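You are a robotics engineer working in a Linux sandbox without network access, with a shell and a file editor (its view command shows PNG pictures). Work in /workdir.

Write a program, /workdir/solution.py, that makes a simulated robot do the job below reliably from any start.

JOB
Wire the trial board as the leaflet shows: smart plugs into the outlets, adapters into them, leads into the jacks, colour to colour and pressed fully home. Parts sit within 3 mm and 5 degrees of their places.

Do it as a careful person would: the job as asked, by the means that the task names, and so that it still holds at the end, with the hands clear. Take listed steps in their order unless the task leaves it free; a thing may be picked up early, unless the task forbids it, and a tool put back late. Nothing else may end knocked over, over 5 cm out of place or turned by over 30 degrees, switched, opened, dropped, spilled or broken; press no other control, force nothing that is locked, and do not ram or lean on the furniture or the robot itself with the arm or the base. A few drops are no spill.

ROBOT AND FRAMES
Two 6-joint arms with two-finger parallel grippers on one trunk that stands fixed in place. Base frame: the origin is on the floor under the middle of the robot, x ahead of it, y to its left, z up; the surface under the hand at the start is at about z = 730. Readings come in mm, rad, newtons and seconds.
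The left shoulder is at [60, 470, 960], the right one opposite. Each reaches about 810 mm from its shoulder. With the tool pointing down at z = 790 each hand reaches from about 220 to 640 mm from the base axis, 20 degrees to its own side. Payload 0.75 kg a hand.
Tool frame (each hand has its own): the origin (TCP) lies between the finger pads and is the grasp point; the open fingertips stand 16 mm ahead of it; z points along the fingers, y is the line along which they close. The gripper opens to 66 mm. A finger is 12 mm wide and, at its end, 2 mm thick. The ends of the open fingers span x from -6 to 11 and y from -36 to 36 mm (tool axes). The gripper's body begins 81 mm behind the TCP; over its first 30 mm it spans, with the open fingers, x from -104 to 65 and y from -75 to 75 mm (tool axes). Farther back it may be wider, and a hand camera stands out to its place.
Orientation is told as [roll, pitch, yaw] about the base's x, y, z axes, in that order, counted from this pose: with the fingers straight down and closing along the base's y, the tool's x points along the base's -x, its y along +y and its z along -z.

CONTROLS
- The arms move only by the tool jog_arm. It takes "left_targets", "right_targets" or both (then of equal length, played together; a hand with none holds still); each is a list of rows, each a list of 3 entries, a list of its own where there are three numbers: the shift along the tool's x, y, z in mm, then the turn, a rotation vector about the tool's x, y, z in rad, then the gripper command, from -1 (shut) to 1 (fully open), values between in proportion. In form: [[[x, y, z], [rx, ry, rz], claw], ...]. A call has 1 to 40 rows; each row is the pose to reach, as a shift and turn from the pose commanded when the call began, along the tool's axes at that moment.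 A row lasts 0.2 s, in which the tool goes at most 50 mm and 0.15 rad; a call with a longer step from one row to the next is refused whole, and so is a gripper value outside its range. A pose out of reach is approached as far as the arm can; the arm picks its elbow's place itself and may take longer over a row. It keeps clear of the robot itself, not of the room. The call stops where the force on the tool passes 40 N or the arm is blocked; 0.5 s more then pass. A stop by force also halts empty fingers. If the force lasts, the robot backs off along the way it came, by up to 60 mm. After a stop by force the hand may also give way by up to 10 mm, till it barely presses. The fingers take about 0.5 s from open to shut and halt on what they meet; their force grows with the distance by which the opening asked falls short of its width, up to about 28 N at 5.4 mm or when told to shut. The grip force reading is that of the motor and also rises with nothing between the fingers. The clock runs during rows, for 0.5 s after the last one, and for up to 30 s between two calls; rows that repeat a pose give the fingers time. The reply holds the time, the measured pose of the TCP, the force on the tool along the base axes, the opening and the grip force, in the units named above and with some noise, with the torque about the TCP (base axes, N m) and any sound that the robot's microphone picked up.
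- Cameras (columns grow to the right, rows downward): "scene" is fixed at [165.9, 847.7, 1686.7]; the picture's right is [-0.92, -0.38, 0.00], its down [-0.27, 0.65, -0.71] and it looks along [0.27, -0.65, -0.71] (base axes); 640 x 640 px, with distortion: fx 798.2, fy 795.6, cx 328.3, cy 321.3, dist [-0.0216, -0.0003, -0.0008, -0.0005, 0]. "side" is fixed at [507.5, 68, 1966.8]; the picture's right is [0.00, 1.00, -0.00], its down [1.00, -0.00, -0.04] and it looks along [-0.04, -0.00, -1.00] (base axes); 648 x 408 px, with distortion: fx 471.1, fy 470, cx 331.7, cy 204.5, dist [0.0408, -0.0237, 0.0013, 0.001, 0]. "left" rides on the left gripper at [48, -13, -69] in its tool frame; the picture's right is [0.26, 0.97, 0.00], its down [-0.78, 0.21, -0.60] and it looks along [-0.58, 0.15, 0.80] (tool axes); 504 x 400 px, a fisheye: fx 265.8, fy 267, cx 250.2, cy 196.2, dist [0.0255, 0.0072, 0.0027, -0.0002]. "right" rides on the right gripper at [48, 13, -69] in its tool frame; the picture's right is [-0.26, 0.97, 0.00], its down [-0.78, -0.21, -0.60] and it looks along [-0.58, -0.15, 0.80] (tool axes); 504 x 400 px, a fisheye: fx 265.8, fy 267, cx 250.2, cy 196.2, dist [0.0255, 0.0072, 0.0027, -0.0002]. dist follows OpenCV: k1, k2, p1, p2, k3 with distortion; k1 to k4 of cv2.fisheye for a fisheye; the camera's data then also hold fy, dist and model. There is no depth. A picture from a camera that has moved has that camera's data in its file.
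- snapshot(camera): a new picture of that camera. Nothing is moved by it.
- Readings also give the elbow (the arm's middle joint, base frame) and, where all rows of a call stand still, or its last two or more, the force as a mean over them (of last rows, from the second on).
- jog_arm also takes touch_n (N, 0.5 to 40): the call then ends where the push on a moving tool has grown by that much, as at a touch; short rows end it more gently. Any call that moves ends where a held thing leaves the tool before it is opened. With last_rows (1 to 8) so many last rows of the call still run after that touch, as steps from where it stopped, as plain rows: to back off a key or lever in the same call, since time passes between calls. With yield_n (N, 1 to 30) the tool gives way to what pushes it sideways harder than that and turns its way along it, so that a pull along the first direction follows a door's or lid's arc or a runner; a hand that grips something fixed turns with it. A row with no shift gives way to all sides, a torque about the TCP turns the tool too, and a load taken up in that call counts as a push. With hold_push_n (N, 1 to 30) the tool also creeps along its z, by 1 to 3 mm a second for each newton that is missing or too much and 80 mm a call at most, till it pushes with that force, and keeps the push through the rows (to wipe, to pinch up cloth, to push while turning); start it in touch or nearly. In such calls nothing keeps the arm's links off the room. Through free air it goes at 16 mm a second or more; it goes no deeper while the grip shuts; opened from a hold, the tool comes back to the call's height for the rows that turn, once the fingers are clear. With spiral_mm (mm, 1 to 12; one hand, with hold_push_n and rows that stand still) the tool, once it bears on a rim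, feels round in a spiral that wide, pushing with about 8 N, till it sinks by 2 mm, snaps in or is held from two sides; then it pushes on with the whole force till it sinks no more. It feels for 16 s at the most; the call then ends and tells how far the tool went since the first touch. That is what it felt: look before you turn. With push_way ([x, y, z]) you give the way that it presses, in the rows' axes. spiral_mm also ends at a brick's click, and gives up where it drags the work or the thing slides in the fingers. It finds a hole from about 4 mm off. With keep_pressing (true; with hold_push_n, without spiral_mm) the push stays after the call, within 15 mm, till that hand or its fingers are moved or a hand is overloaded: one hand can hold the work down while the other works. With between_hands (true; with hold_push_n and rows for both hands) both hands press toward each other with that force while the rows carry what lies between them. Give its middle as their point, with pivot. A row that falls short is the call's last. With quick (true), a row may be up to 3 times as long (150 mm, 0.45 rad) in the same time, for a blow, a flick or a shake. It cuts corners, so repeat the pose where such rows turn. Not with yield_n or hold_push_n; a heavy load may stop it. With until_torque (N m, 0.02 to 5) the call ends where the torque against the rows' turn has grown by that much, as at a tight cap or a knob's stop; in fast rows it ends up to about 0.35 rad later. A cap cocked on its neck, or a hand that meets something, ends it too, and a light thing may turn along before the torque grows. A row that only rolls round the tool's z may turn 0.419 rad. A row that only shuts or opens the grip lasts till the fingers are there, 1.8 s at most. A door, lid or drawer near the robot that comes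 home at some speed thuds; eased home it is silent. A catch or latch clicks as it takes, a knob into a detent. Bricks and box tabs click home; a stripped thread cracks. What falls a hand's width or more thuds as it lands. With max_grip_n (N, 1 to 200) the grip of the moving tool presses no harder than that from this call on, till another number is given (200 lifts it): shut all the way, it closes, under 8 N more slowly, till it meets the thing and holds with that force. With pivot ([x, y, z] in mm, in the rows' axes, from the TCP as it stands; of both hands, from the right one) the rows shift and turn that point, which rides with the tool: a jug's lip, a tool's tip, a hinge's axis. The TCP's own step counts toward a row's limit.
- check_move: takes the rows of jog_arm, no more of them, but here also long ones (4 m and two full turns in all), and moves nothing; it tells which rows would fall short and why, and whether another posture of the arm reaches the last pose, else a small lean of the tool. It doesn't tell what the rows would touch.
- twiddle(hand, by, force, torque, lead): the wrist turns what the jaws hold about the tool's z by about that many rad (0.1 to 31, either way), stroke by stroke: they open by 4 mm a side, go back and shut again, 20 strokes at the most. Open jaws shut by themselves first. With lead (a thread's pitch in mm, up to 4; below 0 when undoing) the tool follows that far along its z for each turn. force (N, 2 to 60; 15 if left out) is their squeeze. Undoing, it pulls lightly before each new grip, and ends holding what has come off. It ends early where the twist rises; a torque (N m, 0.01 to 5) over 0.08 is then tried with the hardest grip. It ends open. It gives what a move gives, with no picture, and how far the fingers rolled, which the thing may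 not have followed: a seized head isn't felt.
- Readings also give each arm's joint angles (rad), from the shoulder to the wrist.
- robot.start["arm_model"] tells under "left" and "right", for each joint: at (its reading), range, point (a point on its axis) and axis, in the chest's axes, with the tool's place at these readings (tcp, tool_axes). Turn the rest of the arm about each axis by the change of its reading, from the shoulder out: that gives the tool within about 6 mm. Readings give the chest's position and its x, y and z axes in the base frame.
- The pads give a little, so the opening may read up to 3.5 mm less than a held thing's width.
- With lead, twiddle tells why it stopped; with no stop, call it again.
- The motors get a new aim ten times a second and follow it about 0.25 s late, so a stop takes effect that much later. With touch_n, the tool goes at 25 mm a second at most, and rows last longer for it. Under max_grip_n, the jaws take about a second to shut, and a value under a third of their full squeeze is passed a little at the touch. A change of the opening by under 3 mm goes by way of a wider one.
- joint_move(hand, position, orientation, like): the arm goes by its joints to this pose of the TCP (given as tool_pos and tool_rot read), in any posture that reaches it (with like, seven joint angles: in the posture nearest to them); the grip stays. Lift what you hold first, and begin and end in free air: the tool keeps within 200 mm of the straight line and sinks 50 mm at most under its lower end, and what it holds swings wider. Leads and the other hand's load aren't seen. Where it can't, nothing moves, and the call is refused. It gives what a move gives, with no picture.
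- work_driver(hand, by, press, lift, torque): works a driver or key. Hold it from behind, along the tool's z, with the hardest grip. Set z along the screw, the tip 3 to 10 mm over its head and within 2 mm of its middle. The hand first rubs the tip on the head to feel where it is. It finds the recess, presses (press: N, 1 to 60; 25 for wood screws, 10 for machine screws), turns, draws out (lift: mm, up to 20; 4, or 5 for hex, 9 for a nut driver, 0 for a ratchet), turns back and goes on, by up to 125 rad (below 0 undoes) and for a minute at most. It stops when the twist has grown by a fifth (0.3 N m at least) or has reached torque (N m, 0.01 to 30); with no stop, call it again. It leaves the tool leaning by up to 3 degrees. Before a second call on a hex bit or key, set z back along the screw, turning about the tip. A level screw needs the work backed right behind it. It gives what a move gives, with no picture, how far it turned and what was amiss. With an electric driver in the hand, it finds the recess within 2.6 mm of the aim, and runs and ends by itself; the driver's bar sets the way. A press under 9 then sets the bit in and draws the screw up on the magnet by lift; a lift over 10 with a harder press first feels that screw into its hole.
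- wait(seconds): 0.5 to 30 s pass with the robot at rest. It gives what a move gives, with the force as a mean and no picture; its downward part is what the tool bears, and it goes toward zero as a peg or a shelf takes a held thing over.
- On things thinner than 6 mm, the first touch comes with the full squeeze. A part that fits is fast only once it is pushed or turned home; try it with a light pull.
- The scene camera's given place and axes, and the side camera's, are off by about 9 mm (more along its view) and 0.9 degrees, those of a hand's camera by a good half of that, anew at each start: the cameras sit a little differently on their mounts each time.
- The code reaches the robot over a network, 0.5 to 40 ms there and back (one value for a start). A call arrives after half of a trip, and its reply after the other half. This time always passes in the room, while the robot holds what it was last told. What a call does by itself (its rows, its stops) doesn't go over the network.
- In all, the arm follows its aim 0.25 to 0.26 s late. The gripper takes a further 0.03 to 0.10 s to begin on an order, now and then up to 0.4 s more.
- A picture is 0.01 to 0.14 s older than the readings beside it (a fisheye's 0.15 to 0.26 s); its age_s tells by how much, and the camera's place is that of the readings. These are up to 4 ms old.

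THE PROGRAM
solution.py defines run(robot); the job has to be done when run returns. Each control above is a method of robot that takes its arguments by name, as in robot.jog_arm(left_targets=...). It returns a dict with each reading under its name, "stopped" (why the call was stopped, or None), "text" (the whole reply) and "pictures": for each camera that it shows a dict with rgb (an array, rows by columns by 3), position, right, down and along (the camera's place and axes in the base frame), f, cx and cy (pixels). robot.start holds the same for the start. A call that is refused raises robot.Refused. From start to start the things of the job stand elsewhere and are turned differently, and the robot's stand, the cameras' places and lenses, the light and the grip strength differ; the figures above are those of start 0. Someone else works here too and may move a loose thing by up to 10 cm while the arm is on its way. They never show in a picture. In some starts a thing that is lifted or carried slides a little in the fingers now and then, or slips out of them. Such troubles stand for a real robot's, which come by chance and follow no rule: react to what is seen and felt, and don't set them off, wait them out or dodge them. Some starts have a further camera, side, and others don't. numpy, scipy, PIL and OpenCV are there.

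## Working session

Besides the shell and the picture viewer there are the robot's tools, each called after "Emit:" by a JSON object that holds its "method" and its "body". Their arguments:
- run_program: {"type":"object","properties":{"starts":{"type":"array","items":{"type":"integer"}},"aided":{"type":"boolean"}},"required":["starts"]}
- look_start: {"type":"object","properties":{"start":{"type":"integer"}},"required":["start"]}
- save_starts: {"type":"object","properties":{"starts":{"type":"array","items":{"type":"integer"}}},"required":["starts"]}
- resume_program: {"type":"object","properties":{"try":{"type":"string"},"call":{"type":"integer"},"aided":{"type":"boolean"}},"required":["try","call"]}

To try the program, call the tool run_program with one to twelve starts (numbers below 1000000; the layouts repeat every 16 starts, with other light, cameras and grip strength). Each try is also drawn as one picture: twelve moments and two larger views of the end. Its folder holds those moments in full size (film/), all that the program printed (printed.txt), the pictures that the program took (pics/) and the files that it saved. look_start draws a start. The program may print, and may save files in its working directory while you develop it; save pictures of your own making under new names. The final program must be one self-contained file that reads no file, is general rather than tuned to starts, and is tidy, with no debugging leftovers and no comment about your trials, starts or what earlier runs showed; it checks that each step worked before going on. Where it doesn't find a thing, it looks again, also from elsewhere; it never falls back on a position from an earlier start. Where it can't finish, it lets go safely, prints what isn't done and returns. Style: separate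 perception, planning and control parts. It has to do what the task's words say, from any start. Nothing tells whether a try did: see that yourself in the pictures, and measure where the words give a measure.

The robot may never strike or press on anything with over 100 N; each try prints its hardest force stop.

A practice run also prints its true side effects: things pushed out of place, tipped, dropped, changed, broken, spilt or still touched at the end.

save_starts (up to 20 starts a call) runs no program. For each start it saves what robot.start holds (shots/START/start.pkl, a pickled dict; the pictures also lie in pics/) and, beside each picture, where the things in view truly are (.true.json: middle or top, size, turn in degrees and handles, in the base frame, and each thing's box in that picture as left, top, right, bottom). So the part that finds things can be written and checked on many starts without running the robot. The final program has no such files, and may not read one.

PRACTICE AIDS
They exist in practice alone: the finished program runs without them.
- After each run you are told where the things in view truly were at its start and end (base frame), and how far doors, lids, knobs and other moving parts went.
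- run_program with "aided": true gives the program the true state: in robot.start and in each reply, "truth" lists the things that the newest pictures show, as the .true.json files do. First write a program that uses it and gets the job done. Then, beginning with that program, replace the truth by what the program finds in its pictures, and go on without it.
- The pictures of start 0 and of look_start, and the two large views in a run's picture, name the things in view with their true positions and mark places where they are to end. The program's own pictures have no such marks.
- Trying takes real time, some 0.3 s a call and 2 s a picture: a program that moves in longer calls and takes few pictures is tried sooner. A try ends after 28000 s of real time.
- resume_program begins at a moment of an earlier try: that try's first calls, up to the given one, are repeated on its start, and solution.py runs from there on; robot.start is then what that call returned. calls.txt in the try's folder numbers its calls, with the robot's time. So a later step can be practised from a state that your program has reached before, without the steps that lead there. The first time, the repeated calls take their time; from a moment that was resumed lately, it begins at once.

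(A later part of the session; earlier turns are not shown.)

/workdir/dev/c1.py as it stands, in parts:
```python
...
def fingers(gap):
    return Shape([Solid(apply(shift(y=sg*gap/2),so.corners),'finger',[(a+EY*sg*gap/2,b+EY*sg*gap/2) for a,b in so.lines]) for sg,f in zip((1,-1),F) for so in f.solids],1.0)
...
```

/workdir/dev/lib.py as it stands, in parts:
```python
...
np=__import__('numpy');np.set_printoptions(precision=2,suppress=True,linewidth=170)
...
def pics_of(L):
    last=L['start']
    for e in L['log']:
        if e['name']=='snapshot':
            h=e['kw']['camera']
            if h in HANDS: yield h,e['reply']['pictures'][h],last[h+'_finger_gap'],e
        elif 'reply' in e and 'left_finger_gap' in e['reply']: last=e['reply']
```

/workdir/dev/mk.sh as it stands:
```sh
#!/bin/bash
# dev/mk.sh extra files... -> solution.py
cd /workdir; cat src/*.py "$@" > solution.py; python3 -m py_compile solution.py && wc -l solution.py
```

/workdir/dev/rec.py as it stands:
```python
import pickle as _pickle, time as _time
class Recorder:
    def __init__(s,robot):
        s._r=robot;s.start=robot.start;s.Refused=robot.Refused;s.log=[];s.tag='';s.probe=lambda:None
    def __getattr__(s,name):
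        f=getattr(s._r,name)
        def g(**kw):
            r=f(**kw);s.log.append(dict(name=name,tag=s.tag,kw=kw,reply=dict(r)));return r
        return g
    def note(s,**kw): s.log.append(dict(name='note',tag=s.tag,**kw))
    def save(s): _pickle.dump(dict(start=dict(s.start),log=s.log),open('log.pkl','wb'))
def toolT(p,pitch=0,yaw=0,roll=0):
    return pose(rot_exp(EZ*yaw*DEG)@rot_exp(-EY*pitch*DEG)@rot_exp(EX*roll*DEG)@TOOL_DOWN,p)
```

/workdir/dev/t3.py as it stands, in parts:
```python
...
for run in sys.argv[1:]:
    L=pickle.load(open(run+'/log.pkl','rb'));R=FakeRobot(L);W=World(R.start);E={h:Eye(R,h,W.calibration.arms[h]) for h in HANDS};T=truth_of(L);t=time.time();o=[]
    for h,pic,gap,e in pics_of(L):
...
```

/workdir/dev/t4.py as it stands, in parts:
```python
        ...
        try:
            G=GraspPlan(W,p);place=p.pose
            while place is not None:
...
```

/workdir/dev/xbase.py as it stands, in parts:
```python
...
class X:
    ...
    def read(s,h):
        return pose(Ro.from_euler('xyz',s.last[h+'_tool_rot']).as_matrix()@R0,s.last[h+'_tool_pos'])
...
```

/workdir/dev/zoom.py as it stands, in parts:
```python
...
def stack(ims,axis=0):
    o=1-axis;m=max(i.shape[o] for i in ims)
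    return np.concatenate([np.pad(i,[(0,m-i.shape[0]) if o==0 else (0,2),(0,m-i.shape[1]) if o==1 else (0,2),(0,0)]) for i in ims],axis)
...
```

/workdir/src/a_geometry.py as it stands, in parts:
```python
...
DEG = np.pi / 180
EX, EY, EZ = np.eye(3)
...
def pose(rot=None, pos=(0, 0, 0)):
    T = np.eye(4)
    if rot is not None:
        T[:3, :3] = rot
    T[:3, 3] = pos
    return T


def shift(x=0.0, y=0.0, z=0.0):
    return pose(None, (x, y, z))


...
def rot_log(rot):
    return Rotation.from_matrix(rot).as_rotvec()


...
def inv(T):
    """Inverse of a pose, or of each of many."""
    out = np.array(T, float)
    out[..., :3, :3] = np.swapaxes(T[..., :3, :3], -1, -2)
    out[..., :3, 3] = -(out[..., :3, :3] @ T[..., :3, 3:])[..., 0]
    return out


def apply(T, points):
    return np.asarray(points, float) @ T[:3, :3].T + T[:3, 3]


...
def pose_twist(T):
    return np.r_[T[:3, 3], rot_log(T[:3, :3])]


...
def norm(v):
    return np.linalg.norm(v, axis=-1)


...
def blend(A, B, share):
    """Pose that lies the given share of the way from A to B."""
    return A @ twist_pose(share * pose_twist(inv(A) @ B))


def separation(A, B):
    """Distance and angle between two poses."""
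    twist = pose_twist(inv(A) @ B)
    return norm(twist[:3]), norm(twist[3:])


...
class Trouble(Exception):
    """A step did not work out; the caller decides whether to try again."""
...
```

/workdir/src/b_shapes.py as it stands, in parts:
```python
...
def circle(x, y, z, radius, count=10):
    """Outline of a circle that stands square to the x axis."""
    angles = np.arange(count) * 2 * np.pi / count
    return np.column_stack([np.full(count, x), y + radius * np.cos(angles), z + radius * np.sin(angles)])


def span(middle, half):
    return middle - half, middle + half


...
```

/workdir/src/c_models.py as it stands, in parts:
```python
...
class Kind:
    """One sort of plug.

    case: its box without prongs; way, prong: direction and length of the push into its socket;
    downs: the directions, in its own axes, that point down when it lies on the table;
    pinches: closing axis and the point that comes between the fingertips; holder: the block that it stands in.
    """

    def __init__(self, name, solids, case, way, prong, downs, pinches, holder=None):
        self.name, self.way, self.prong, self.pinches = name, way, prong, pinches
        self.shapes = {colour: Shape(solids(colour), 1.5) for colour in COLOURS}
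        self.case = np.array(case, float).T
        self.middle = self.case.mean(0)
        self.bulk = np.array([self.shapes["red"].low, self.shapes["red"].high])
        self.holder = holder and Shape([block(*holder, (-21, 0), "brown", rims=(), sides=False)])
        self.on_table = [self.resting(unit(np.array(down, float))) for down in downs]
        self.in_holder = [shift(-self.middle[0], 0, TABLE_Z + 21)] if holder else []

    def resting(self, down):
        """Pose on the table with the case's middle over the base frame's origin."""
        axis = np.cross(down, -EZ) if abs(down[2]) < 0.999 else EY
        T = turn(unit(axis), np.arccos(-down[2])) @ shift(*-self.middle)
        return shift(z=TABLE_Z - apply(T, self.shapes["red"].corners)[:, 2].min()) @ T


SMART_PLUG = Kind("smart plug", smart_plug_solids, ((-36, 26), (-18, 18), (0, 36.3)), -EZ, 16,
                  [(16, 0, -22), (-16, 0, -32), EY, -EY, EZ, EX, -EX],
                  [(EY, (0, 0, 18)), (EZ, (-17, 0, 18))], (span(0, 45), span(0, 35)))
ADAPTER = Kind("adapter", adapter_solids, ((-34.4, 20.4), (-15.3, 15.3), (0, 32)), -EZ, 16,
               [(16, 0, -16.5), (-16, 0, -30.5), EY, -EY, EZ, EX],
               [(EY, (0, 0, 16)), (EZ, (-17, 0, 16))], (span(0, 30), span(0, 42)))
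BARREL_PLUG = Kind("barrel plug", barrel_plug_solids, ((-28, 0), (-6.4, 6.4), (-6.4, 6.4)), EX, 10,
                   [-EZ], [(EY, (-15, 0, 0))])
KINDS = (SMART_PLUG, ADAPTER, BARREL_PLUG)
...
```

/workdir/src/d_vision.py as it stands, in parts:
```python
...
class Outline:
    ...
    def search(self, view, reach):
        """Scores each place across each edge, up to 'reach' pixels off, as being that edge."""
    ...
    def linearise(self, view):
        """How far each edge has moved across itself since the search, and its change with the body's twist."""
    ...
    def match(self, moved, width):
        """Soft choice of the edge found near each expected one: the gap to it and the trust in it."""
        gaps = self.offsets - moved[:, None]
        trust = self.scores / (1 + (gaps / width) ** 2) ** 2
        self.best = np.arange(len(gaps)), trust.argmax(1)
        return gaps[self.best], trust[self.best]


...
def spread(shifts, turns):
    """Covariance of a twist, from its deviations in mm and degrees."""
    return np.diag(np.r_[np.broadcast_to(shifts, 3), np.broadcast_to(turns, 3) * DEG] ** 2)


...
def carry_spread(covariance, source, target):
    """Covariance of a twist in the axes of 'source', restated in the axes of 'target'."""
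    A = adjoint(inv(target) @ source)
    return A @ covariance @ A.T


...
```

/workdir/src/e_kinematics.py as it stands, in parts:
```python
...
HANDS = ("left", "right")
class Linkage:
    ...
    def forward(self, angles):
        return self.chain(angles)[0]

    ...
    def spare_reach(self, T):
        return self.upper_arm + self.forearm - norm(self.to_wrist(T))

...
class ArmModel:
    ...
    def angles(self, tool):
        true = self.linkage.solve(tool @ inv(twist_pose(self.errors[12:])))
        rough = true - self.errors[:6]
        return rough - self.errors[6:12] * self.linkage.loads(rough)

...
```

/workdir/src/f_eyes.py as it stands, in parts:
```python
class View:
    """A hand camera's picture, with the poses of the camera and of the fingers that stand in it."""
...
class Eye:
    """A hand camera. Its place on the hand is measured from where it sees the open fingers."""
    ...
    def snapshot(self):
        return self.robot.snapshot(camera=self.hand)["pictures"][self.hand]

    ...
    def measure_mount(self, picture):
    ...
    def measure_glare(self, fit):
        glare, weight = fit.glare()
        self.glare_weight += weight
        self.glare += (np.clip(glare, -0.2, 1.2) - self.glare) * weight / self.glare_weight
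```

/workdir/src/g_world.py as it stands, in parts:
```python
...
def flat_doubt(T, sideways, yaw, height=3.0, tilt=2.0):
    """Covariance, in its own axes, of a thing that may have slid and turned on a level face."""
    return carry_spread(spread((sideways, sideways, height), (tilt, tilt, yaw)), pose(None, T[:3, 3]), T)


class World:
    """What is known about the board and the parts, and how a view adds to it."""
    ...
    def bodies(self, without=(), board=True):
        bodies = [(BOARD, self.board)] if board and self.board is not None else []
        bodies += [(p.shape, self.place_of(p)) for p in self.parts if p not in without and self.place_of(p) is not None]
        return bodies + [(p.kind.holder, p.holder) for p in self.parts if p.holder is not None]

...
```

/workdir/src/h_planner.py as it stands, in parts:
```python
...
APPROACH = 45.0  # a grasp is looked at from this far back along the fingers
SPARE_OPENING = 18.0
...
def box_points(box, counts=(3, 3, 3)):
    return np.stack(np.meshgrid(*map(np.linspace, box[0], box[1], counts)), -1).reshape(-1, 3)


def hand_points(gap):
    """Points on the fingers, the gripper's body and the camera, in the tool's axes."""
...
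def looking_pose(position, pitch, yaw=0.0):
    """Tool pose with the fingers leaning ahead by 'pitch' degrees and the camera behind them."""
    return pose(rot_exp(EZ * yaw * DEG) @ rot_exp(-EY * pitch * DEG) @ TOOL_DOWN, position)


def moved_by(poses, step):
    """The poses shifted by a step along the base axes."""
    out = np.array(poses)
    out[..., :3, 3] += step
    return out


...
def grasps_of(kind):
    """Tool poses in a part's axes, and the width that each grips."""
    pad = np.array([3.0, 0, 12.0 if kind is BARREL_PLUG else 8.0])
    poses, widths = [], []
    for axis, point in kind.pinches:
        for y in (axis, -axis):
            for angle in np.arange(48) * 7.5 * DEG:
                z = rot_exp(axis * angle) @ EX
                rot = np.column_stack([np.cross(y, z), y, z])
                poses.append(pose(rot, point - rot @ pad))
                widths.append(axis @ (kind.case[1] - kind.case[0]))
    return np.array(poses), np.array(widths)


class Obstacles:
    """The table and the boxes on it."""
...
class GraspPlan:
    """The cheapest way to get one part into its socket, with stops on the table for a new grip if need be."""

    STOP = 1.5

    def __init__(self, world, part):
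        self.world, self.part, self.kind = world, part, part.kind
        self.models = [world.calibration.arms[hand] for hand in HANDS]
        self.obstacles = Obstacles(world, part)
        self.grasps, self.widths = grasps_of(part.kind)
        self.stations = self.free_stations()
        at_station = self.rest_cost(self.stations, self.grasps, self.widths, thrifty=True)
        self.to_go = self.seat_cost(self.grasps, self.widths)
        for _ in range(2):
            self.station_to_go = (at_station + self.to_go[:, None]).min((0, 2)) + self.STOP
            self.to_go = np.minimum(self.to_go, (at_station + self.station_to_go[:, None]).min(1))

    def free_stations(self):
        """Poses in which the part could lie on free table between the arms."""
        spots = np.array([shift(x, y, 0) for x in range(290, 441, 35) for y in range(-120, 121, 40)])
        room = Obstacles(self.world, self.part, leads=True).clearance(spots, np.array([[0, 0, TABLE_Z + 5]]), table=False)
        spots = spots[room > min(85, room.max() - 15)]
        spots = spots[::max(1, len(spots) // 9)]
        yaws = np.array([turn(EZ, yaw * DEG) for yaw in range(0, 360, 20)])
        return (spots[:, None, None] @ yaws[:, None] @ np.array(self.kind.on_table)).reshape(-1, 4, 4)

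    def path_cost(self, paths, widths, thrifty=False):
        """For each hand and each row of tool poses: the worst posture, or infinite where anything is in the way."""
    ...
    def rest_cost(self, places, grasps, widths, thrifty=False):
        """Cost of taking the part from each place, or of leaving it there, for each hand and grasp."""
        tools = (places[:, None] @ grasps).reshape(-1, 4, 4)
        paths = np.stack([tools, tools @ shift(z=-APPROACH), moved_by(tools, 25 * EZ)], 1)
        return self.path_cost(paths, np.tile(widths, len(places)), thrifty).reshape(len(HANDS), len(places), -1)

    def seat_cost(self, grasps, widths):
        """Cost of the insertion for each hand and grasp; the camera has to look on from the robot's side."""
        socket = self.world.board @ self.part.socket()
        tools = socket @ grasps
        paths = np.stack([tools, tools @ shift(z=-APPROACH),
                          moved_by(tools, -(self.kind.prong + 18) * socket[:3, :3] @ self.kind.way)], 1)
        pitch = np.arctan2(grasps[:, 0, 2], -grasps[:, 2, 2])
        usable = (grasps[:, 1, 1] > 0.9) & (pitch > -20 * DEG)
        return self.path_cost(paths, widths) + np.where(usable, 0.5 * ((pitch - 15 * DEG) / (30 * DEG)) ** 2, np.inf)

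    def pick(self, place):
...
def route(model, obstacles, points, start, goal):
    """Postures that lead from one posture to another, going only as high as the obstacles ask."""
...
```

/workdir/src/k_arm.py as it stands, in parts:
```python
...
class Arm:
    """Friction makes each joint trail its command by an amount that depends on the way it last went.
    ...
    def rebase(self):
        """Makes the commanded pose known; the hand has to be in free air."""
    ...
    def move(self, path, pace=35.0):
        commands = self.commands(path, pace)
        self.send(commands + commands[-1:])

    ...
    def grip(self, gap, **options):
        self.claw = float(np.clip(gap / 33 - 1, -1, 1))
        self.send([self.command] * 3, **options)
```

```bash
cd /workdir; python3 - <<'E'
p='/workdir/src/c_models.py';s=open(p).read()
s=s.replace('[(EY, (0, 0, 18)), (EZ, (-17, 0, 18))]','[(EY, (0, 0, 18)), (EY, (-20, 0, 20)), (EZ, (-17, 0, 18))]')
s=s.replace('[(EY, (0, 0, 16)), (EZ, (-17, 0, 16))]','[(EY, (0, 0, 16)), (EY, (-12, 0, 18)), (EY, (-24, 0, 20)), (EZ, (-17, 0, 16))]')
open(p,'w').write(s)
p='/workdir/src/h_planner.py';s=open(p).read()
s=s.replace('''    pad = np.array([3.0, 0, 12.0 if kind is BARREL_PLUG else 8.0])
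''','').replace("point - rot @ pad","point - rot @ kind.pad")
s=s.replace('''    def __init__(self, world, part):
        self.world, self.part, self.kind = world, part, part.kind''','''    def __init__(self, world, part, anyhow):
        self.world, self.part, self.kind = world, part, part.kind''')
s=s.replace("self.stations = self.free_stations()","self.stations = self.free_stations(part.kind.on_table if anyhow else part.kind.on_table[:2])")
s=s.replace("def free_stations(self):","def free_stations(self, rests):").replace("np.array(self.kind.on_table))","np.array(rests))")
s=s.replace('''        return self.path_cost(paths, widths) + np.where(usable, 0.5 * ((pitch - 15 * DEG) / (30 * DEG)) ** 2, np.inf)
''','''        lever = norm(np.cross(grasps[:, :3, :3] @ self.kind.pad + grasps[:, :3, 3], self.kind.way))
        cost = 0.5 * ((pitch - 15 * DEG) / (30 * DEG)) ** 2 + (lever / 11) ** 2
        return self.path_cost(paths, widths) + np.where(usable, cost, np.inf)
''')
s=s.replace('''        return self.path_cost(paths, np.tile(widths, len(places)), thrifty).reshape(len(HANDS), len(places), -1)
''','''        cost = self.path_cost(paths, np.tile(widths, len(places)), thrifty).reshape(len(HANDS), len(places), -1)
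        return cost + 0.01 * norm(grasps[:, :3, :3] @ self.kind.pad + grasps[:, :3, 3] - self.kind.middle)
''')
s=s.replace("STOP = 1.5","STOP = 2.0")
open(p,'w').write(s)
p='/workdir/src/c_models.py';s=open(p).read()
s=s.replace('''pinches: closing axis and the point that comes between the fingertips; holder: the block that it stands in.''','''pinches: closing axes, each with the point that comes to 'pad' in the tool's axes;
    holder: the block that it stands in.''')
s=s.replace("downs, pinches, holder=None):","downs, pinches, pad, holder=None):").replace("        self.case = np.array","        self.pad = np.array(pad, float)\n        self.case = np.array")
s=s.replace("18))], (span(0, 45)","18))], (3, 0, 8), (span(0, 45)").replace("16))], (span(0, 30)","16))],\n               (3, 0, 8), (span(0, 30)").replace("[(EY, (-15, 0, 0))])","[(EY, (-15, 0, 0.5))], (3, 0, 12.5))")
open(p,'w').write(s)
E
sed -i 's/GraspPlan(W,p)/GraspPlan(W,p,False)/' dev/t4.py; python3 dev/t4.py 3 7 8 11 | grep -v barr
cat > src/l_hand.py <<'E'
class Hand:
    """An arm with its camera, moved by true poses of the tool."""

    def __init__(self, robot, name, world):
        self.name, self.world = name, world
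        self.side = 1 if name == "left" else -1
        self.model = world.calibration.arms[name]
        self.arm = Arm(robot, name, self.model.linkage)
        self.eye = Eye(robot, name, self.model)
        self.load = None
        self.grasp = np.eye(4)
        self.width = 0.0

    @property
    def tool(self):
        return self.model.tool(self.arm.angles)

    def look(self):
        return self.eye.look(self.arm.gap)

    def angles_for(self, tool):
        if self.model.linkage.spare_reach(tool) < 1.5:
            raise Trouble("a pose is out of the %s arm's reach" % self.name)
        return self.model.angles(tool)

    def travel(self, tool, pace=35.0):
        """Goes to a pose by a path that keeps clear of all that is known."""
        points = hand_points(max(self.arm.gap, 33 * (self.arm.claw + 1)))
        if self.load:
            points = np.r_[points, apply(inv(self.grasp), box_points(self.load.kind.bulk))]
        obstacles = Obstacles(self.world, leads=True) if self.world.board is not None else None
        goal = self.angles_for(tool)
        self.arm.move(route(self.model, obstacles, points, self.arm.aim, goal) if obstacles else [goal], pace)

    def glide(self, tools, pace=8.0):
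        """Goes through poses on straight lines."""
        path, last = [], self.model.tool(self.arm.aim)
        for tool in tools:
            count = int(separation(last, tool)[0] / 20) + 1
            path += [self.angles_for(blend(last, tool, (i + 1) / count)) for i in range(count)]
            last = tool
        self.arm.move(path, pace)

    def home_in(self, before, tool, within, tries=4):
        self.arm.home_in(self.angles_for(before), self.angles_for(tool), within, tries)

    def park(self):
        parked = looking_pose((330, 430 * self.side, 970), 0)
        if separation(self.tool, parked)[0] > 30:
            self.travel(parked, 42.0)


E
cat > src/m_job.py <<'E'
# =============================================================================
# The job
# =============================================================================

class Job:
    # Where a hand looks from: x, y toward its own side, z, pitch, yaw toward its own side.
    BOARD_VIEWS = ((390, 110, 930, 0, 0), (430, 90, 870, 25, -15))
    TABLE_VIEWS = ((340, 300, 920, 5, 0), (480, 320, 900, 20, 0), (340, 170, 920, 0, -20), (400, 430, 900, 10, 25),
                   (560, 230, 920, 25, -10), (330, 60, 900, -20, 0), (330, 330, 900, -25, 0), (560, 450, 920, 25, 10))

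    def __init__(self, robot):
        self.world = World(robot.start)
        self.hands = {name: Hand(robot, name, self.world) for name in HANDS}

    def call(self, name):
        """Hands the table over to one arm."""
        for hand in self.hands.values():
            if hand.name != name:
                hand.park()
        return self.hands[name]

    def look_from(self, hand, x, y, z, pitch, yaw):
        hand.travel(looking_pose((x, y * hand.side, z), pitch, yaw * hand.side), 42.0)
        picture = hand.eye.snapshot()
        if hand.eye.mount_count < 200 and hand.arm.gap > 64.5:
            hand.eye.measure_mount(picture)
        view = View(hand.eye, picture, hand.arm.gap)
        fit = self.world.sight_board(view)
        if fit:
            hand.eye.measure_glare(fit)
        return view

    def survey(self):
        world = self.world
        for hand in self.hands.values():
            hand.arm.rebase()
        for name, kinds in (("left", (ADAPTER, BARREL_PLUG)), ("right", (SMART_PLUG,))):
            hand = self.call(name)
            for place in self.BOARD_VIEWS:
                self.look_from(hand, *place)
            for place in self.TABLE_VIEWS:
                unsure = [p for p in world.parts if p.kind in kinds and p.merit < (12 if p.kind is BARREL_PLUG else 22)]
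                if not unsure:
                    break
                world.search(self.look_from(hand, *place), unsure)

    def measure(self, hand, part, view, sideways, yaw):
        """Fits a lying part near where it is thought to be."""
        doubt = flat_doubt(part.pose, sideways, yaw, 4, 2)
        standing = part.holder is not None and separation(part.holder, part.pose)[0] < 5
        fit = self.world.fit_part(view, part, part.pose, doubt, sideways > 3, standing)
        if fit.quality < 0.6 or fit.support < 0.1:
            raise Trouble("the %s is not where it was" % part.name)
        part.pose, part.merit = fit.pose, fit.merit
        if standing:
            part.holder = fit.pose

    def pick(self, part, name, grasp, width):
        hand = self.call(name)
        hand.arm.claw = (width + SPARE_OPENING) / 33 - 1
        back = shift(z=-APPROACH)
        hand.travel(part.pose @ grasp @ back)
        self.measure(hand, part, hand.look(), 8, 5)
        hand.home_in(part.pose @ grasp @ back, part.pose @ grasp @ shift(z=-25), 2.0, 2)
        self.measure(hand, part, hand.look(), 3, 2)
        hand.glide([part.pose @ grasp], 5)
        hand.arm.grip(0)
        hand.load, hand.grasp, hand.width, part.held = part, inv(part.pose) @ hand.tool, width, True
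        hand.glide([moved_by(hand.tool, 28 * EZ)], 5)
        self.check_load(hand, hand.look())
        return hand

    def check_load(self, hand, view):
        """Measures how the part lies in the fingers."""
        part = hand.load
        guess = view.tool @ inv(hand.grasp)
        doubt = carry_spread(spread((3, 1, 3), (1.5, 5, 1.5)), view.tool @ shift(*part.kind.pad), guess)
        fit = self.world.fit_part(view, part, guess, doubt, True)
        if fit.quality < 0.6:
            raise Trouble("the %s is not in the hand" % part.name)
        hand.grasp = inv(fit.pose) @ view.tool
        return fit

    def sight_socket(self, hand):
        """Looks at the held part and its socket together; returns the socket's pose and the part's pose in it."""
        part, view = hand.load, hand.look()
        self.check_load(hand, view)
        fit = self.world.sight_board(view, [(part.shape, view.tool @ inv(hand.grasp))])
        if not fit:
            raise Trouble("the board is not to be seen")
        socket = view.camera @ fit.view @ part.socket()
        return socket, inv(socket) @ view.tool @ inv(hand.grasp)

    def align(self, hand):
        part = hand.load
        way, prong = part.kind.way, part.kind.prong
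        far, near = shift(*-(prong + 18) * way), shift(*-(prong + 4) * way)
        hand.travel(self.world.board @ part.socket() @ far @ hand.grasp)
        socket, _ = self.sight_socket(hand)
        for _ in range(4):
            hand.home_in(socket @ far @ hand.grasp, socket @ near @ hand.grasp, 0.8)
            socket, lie = self.sight_socket(hand)
            if norm(np.cross(apply(lie, prong * way), way)) < 0.6:
                break
        return socket


E
cat > dev/hooks.py <<'E'
def _hooks(robot):
    np.set_printoptions(precision=1,suppress=True,linewidth=200)
    LOG=open('dbg.txt','w')
    def log(*a): print(len([e for e in robot.log if e['name']!='note']),*a,file=LOG,flush=True)
    globals()['log']=log
    def dots(f):
        o=f.outline
        if len(o)<8: return np.zeros((0,3))
        m=o.linearise(f.view)[0];return np.c_[o.origin+m[:,None]*o.normal,o.match(m,2.)[1]].astype(np.float32)
    fp,sb,ss=World.fit_part,World.sight_board,Job.sight_socket
    def fit_part(s,view,part,guess,*a,**k):
        f=fp(s,view,part,guess,*a,**k);t=pose_twist(inv(guess)@f.pose)
        robot.note(fit=part.name,dots=dots(f),view=f.view,q=f.quality,mount=view.mount,glare=view.photo.glare,held=part.held,camera=view.camera,others=[(b[0].materials[:2].tolist(),b[1]) for b in s.bodies([part])])
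        if sys._getframe(1).f_code.co_name!='explain': log(f'  fit {part.name} q{f.quality:.2f} n{f.count:.0f} sup{f.support:.2f} d',t[:3],t[3:]/DEG)
        return f
    def sight_board(s,view,*a,**k):
        f=sb(s,view,*a,**k)
        if f: robot.note(fit='board',dots=dots(f),view=f.view,q=f.quality)
        log('  board',f and f'q{f.quality:.2f} n{f.count:.0f} s{f.surprise:.0f}');return f
    def sight_socket(s,hand):
        S,lie=ss(s,hand);k=hand.load.kind;log('SOCKET tip',apply(lie,k.prong*k.way),'rot',rot_log(lie[:3,:3])/DEG,'F',hand.arm.force,'gap',hand.arm.gap);return S,lie
    World.fit_part,World.sight_board,Job.sight_socket=fit_part,sight_board,sight_socket
    hi=Arm.home_in
    def home_in(s,b,g,*a,**k):
        n=len(robot.log);hi(s,b,g,*a,**k);log('  home',len(robot.log)-n,s.pose[:3,3]-s.linkage.forward(g)[:3,3],round(separation(s.pose,s.linkage.forward(g))[1]/DEG,1),'trim',s.trim[s.way,np.arange(6)]*1e3)
    Arm.home_in=home_in
import sys
E
cat > dev/e6.py <<'E'
def run(robot):
    robot=Recorder(robot);_hooks(robot)
    try:
        J=Job(robot);J.survey();W=J.world
        log([(p.name[:8],round(p.merit)) for p in W.parts])
        p=W.part(SMART_PLUG,'blue');P=GraspPlan(W,p,False);h=J.pick(p,*P.pick(p.pose));log('picked gap',h.arm.gap,h.grasp[:3,3])
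        S=J.align(h)
        for d in (15,12,9,6,3,0,-3,-6,-9):
            try:h.glide([S@shift(z=d)@h.grasp],2)
            except Blocked: log('blocked',h.arm.text[-200:]);J.sight_socket(h);break
            log('d',d,'read',(inv(S)@h.tool@inv(h.grasp))[:3,3],h.arm.text[-80:] if 'lick' in h.arm.text else '');g=h.grasp;J.sight_socket(h)
        h.arm.aim=h.arm.angles;h.arm.move([h.arm.angles]);h.arm.grip(54);h.load=None;p.held=False;p.seated=True
        h.glide([h.tool@shift(z=-45)]);v=h.look();f=W.sight_board(v);S=v.camera@f.view@p.socket();W.fit_part(v,p,S,spread(3,3))
    finally:
        robot.save()
E
cat > dev/show.py <<'E'
# dev/show.py run cols scale callnumbers... : pictures with fitted dots
exec(open('/workdir/dev/lib.py').read())
L=pickle.load(open(sys.argv[1]+'/log.pkl','rb'));cols=int(sys.argv[2]);sc=float(sys.argv[3]);want=list(map(int,sys.argv[4:]));n=0;ims={}
for e in L['log']:
    if e['name']!='note':
        n+=1
        if e['name']=='snapshot' and n in want:
            ims[n]=cv2.resize(cv2.cvtColor(np.ascontiguousarray(e['reply']['pictures'][e['kw']['camera']]['rgb']),cv2.COLOR_RGB2BGR),None,fx=sc,fy=sc,interpolation=cv2.INTER_CUBIC);cv2.putText(ims[n],str(n),(25,15),0,.5,(0,0,255),2)
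    elif 'dots' in e and n in ims and not os.environ.get('BARE'):
        for x,y,t in e['dots']: cv2.circle(ims[n],(int(((x+.5)*sc-.5)*8),int(((y+.5)*sc-.5)*8)),6,(0,255,255) if t>.25 else (255,0,255),-1,cv2.LINE_AA,3)
I=list(ims.values());cv2.imwrite('/workdir/v/a.png',stack([stack(I[i:i+cols],1) for i in range(0,len(I),cols)]))
E
dev/mk.sh dev/rec.py dev/hooks.py dev/e6.py
```

```text
start 3
   blue smar r p15 tilt15 sp160 seat sp20 3.6
   red smart r p8 tilt8 sp169 ->[366,42 y-160 x^-36 tilt29] l p23 tilt14 sp93 seat sp34 3.8
   green sma r p8 tilt8 sp166 ->[366,42 y-160 x^-36 tilt29] l p15 tilt21 sp96 seat sp63 3.6
   blue adapno way to grasp the blue adapter 3.8
   red adapt l p38 tilt38 sp37 seat sp69 4.1
   green ada l p30 tilt30 sp49 seat sp97 3.0
   green bar l p0* tilt0 sp209 ->[292,54 y80 x^0 tilt0] r p15 tilt15 sp97 seat sp112 0.5
start 7
   blue smar r p15 tilt15 sp270 seat sp20 2.9
   red smart r p0 tilt0 sp301 ->[324,87 y-80 x^-36 tilt36] l p23 tilt14 sp83 seat sp34 3.4
   green sma r p0 tilt0 sp271 ->[338,0 y0 x^27 tilt27] l p8 tilt34 sp110 seat sp43 3.1
   blue adapno way to grasp the blue adapter 3.7
   red adapt l p30 tilt30 sp34 seat sp48 4.2
   green ada l p15 tilt15 sp35 seat sp60 2.5
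   green bar l p0* tilt0 sp232 ->[292,54 y80 x^0 tilt0] r p15 tilt15 sp97 seat sp112 0.6
start 8
   blue smar r p15 tilt15 sp257 seat sp20 2.9
   red smart r p0 tilt0 sp299 ->[324,87 y-80 x^-36 tilt36] l p23 tilt14 sp83 seat sp34 3.1
   green sma r p0 tilt0 sp264 ->[338,0 y0 x^27 tilt27] l p8 tilt34 sp110 seat sp43 3.5
   blue adap l p45 tilt45 sp36 ->[322,5 y-60 x^-44 tilt1] r p30 tilt14 sp93 seat sp51 4.7
   red adapt l p38 tilt38 sp29 seat sp69 4.1
   green ada l p30 tilt30 sp28 ->[287,125 y-60 x^-44 tilt14] l p23 tilt22 sp103 seat sp80 2.6
   green bar l p0* tilt0 sp190 ->[292,54 y80 x^0 tilt0] r p15 tilt15 sp97 seat sp112 0.5
start 11
   blue smar r p23 tilt23 sp90 seat sp37 4.3
   red smart r p23 tilt23 sp92 ->[289,-47 y80 x^-36 tilt14] l p23 tilt14 sp91 seat sp34 4.2
   green sma r p23 tilt23 sp107 ->[289,-47 y80 x^-36 tilt14] l p15 tilt21 sp111 seat sp63 4.1
   blue adap l p30 tilt30 sp55 ->[331,-0 y180 x^-44 tilt14] r p30 tilt14 sp92 seat sp52 5.5
   red adapt l p23 tilt23 sp70 seat sp31 1.5
   green ada l p15 tilt15 sp89 seat sp60 1.5
   green bar l p8* tilt8 sp267 ->[292,54 y80 x^0 tilt8] r p15 tilt15 sp97 seat sp112 0.5
1594 solution.py
```

Emit:
{"method": "run_program", "body": {"starts": [0]}}

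```text
start 0: the program crashed; ended at 49 s after 24 calls; force stops 0; side effects: none; picture: runs/008_start0/film.png
truly, at the start (base frame, mm): green smart plug middle [631.0, -290.0, 762.0], turned -107.0 degrees; red smart plug middle [611.0, -357.0, 762.0], turned -107.0 degrees; blue smart plug middle [651.0, -223.0, 762.0], turned -107.0 degrees; green adapter middle [656.0, 321.0, 760.0], turned -102.0 degrees; red adapter middle [637.0, 238.0, 760.0], turned -102.0 degrees; blue adapter middle [619.0, 155.0, 760.0], turned -102.0 degrees; green barrel plug middle [379.0, 382.0, 736.0], turned -102.0 degrees; red barrel plug middle [361.0, 299.0, 736.0], turned -102.0 degrees; blue barrel plug middle [343.0, 216.0, 736.0], turned -102.0 degrees; blue adapter lead middle [474.0, 187.0, 735.0]
truly, at the end (base frame, mm): green smart plug middle [631.0, -290.0, 762.0], turned -107.0 degrees; red smart plug middle [611.0, -357.0, 762.0], turned -107.0 degrees; blue smart plug middle [651.0, -223.0, 762.0], turned -107.0 degrees; green adapter middle [656.0, 321.0, 760.0], turned -102.0 degrees; red adapter middle [637.0, 238.0, 760.0], turned -102.0 degrees; blue adapter middle [619.0, 155.0, 760.0], turned -102.0 degrees; green barrel plug middle [379.0, 382.0, 736.0], turned -102.0 degrees; red barrel plug middle [361.0, 299.0, 736.0], turned -102.0 degrees; blue barrel plug middle [343.0, 216.0, 736.0], turned -102.0 degrees; smart plug holder middle [636.0, -292.0, 740.0], turned -107.0 degrees; leaflet middle [841.0, -102.0, 863.0], turned -92.0 degrees; green adapter lead middle [510.0, 353.0, 735.0]; red adapter lead middle [492.0, 270.0, 735.0]; blue adapter lead middle [474.0, 187.0, 735.0]; adapter holder middle [650.0,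 236.0, 740.0], turned -102.0 degrees
Traceback (most recent call last):
  File "solution.py", line 1585, in run
    p=W.part(SMART_PLUG,'blue');P=GraspPlan(W,p,False);h=J.pick(p,*P.pick(p.pose));log('picked gap',h.arm.gap,h.grasp[:3,3])
                                                         ~~~~~~^^^^^^^^^^^^^^^^^^^
  File "solution.py", line 1495, in pick
    self.measure(hand, part, hand.look(), 8, 5)
    ~~~~~~~~~~~~^^^^^^^^^^^^^^^^^^^^^^^^^^^^^^^
  File "solution.py", line 1485, in measure
    raise Trouble("the %s is not where it was" % part.name)
<run_path>.Trouble: the blue smart plug is not where it was
```

```bash
cd /workdir && ls && wc -l src/*.py dev/*.py && cat runs/008_start0/dbg.txt | tail -50 && cat runs/008_start0/calls.txt
```

```text
__pycache__
dev
pics
runs
shots
solution.py
src
start0
v
   160 src/a_geometry.py
   142 src/b_shapes.py
   123 src/c_models.py
   287 src/d_vision.py
   173 src/e_kinematics.py
    49 src/f_eyes.py
   142 src/g_world.py
   202 src/h_planner.py
   102 src/k_arm.py
    52 src/l_hand.py
   107 src/m_job.py
    35 dev/ba0.py
    22 dev/ba1.py
    31 dev/c1.py
     8 dev/c2.py
    31 dev/c3.py
    15 dev/c4.py
    22 dev/e1.py
    43 dev/e2.py
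    29 dev/e3.py
    25 dev/e4.py
    14 dev/e5.py
    15 dev/e6.py
    40 dev/geom.py
    25 dev/geom2.py
    27 dev/hooks.py
    34 dev/lib.py
    13 dev/mont.py
    13 dev/rec.py
    44 dev/refine.py
    11 dev/show.py
    21 dev/t1.py
    12 dev/t2.py
    15 dev/t3.py
    24 dev/t4.py
    39 dev/xbase.py
    27 dev/zoom.py
  2174 total
5   board q0.95 n291 s1
7   board q0.95 n452 s1
9   board q0.91 n77 s0
11   board q0.98 n78 s2
13   board q0.97 n119 s1
16   board q0.92 n345 s0
18   board q0.93 n513 s0
20   board None
22   board q0.85 n171 s1
22 [('blue sma', 25), ('red smar', 46), ('green sm', 27), ('blue ada', 31), ('red adap', 29), ('green ad', 34), ('blue bar', 20), ('red barr', 18), ('green ba', 19)]
24   fit blue smart plug q0.62 n156 sup0.00 d [-11.5  -0.6   4.9] [ 0.  -0.1  0.7]
1 0.8 s joint_move
2 1.6 s joint_move
3 4.3 s jog_arm
4 10.1 s jog_arm
5 10.1 s snapshot
6 13.7 s jog_arm
7 13.7 s snapshot
8 17.3 s jog_arm
9 17.3 s snapshot
10 21.7 s jog_arm
11 21.7 s snapshot
12 24.4 s jog_arm
13 24.4 s snapshot
14 27.8 s jog_arm
15 30.8 s jog_arm
16 30.8 s snapshot
17 33.8 s jog_arm
18 33.8 s snapshot
19 36.8 s jog_arm
20 36.8 s snapshot
21 39.8 s jog_arm
22 39.8 s snapshot
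23 49.0 s jog_arm
24 49.0 s snapshot
```

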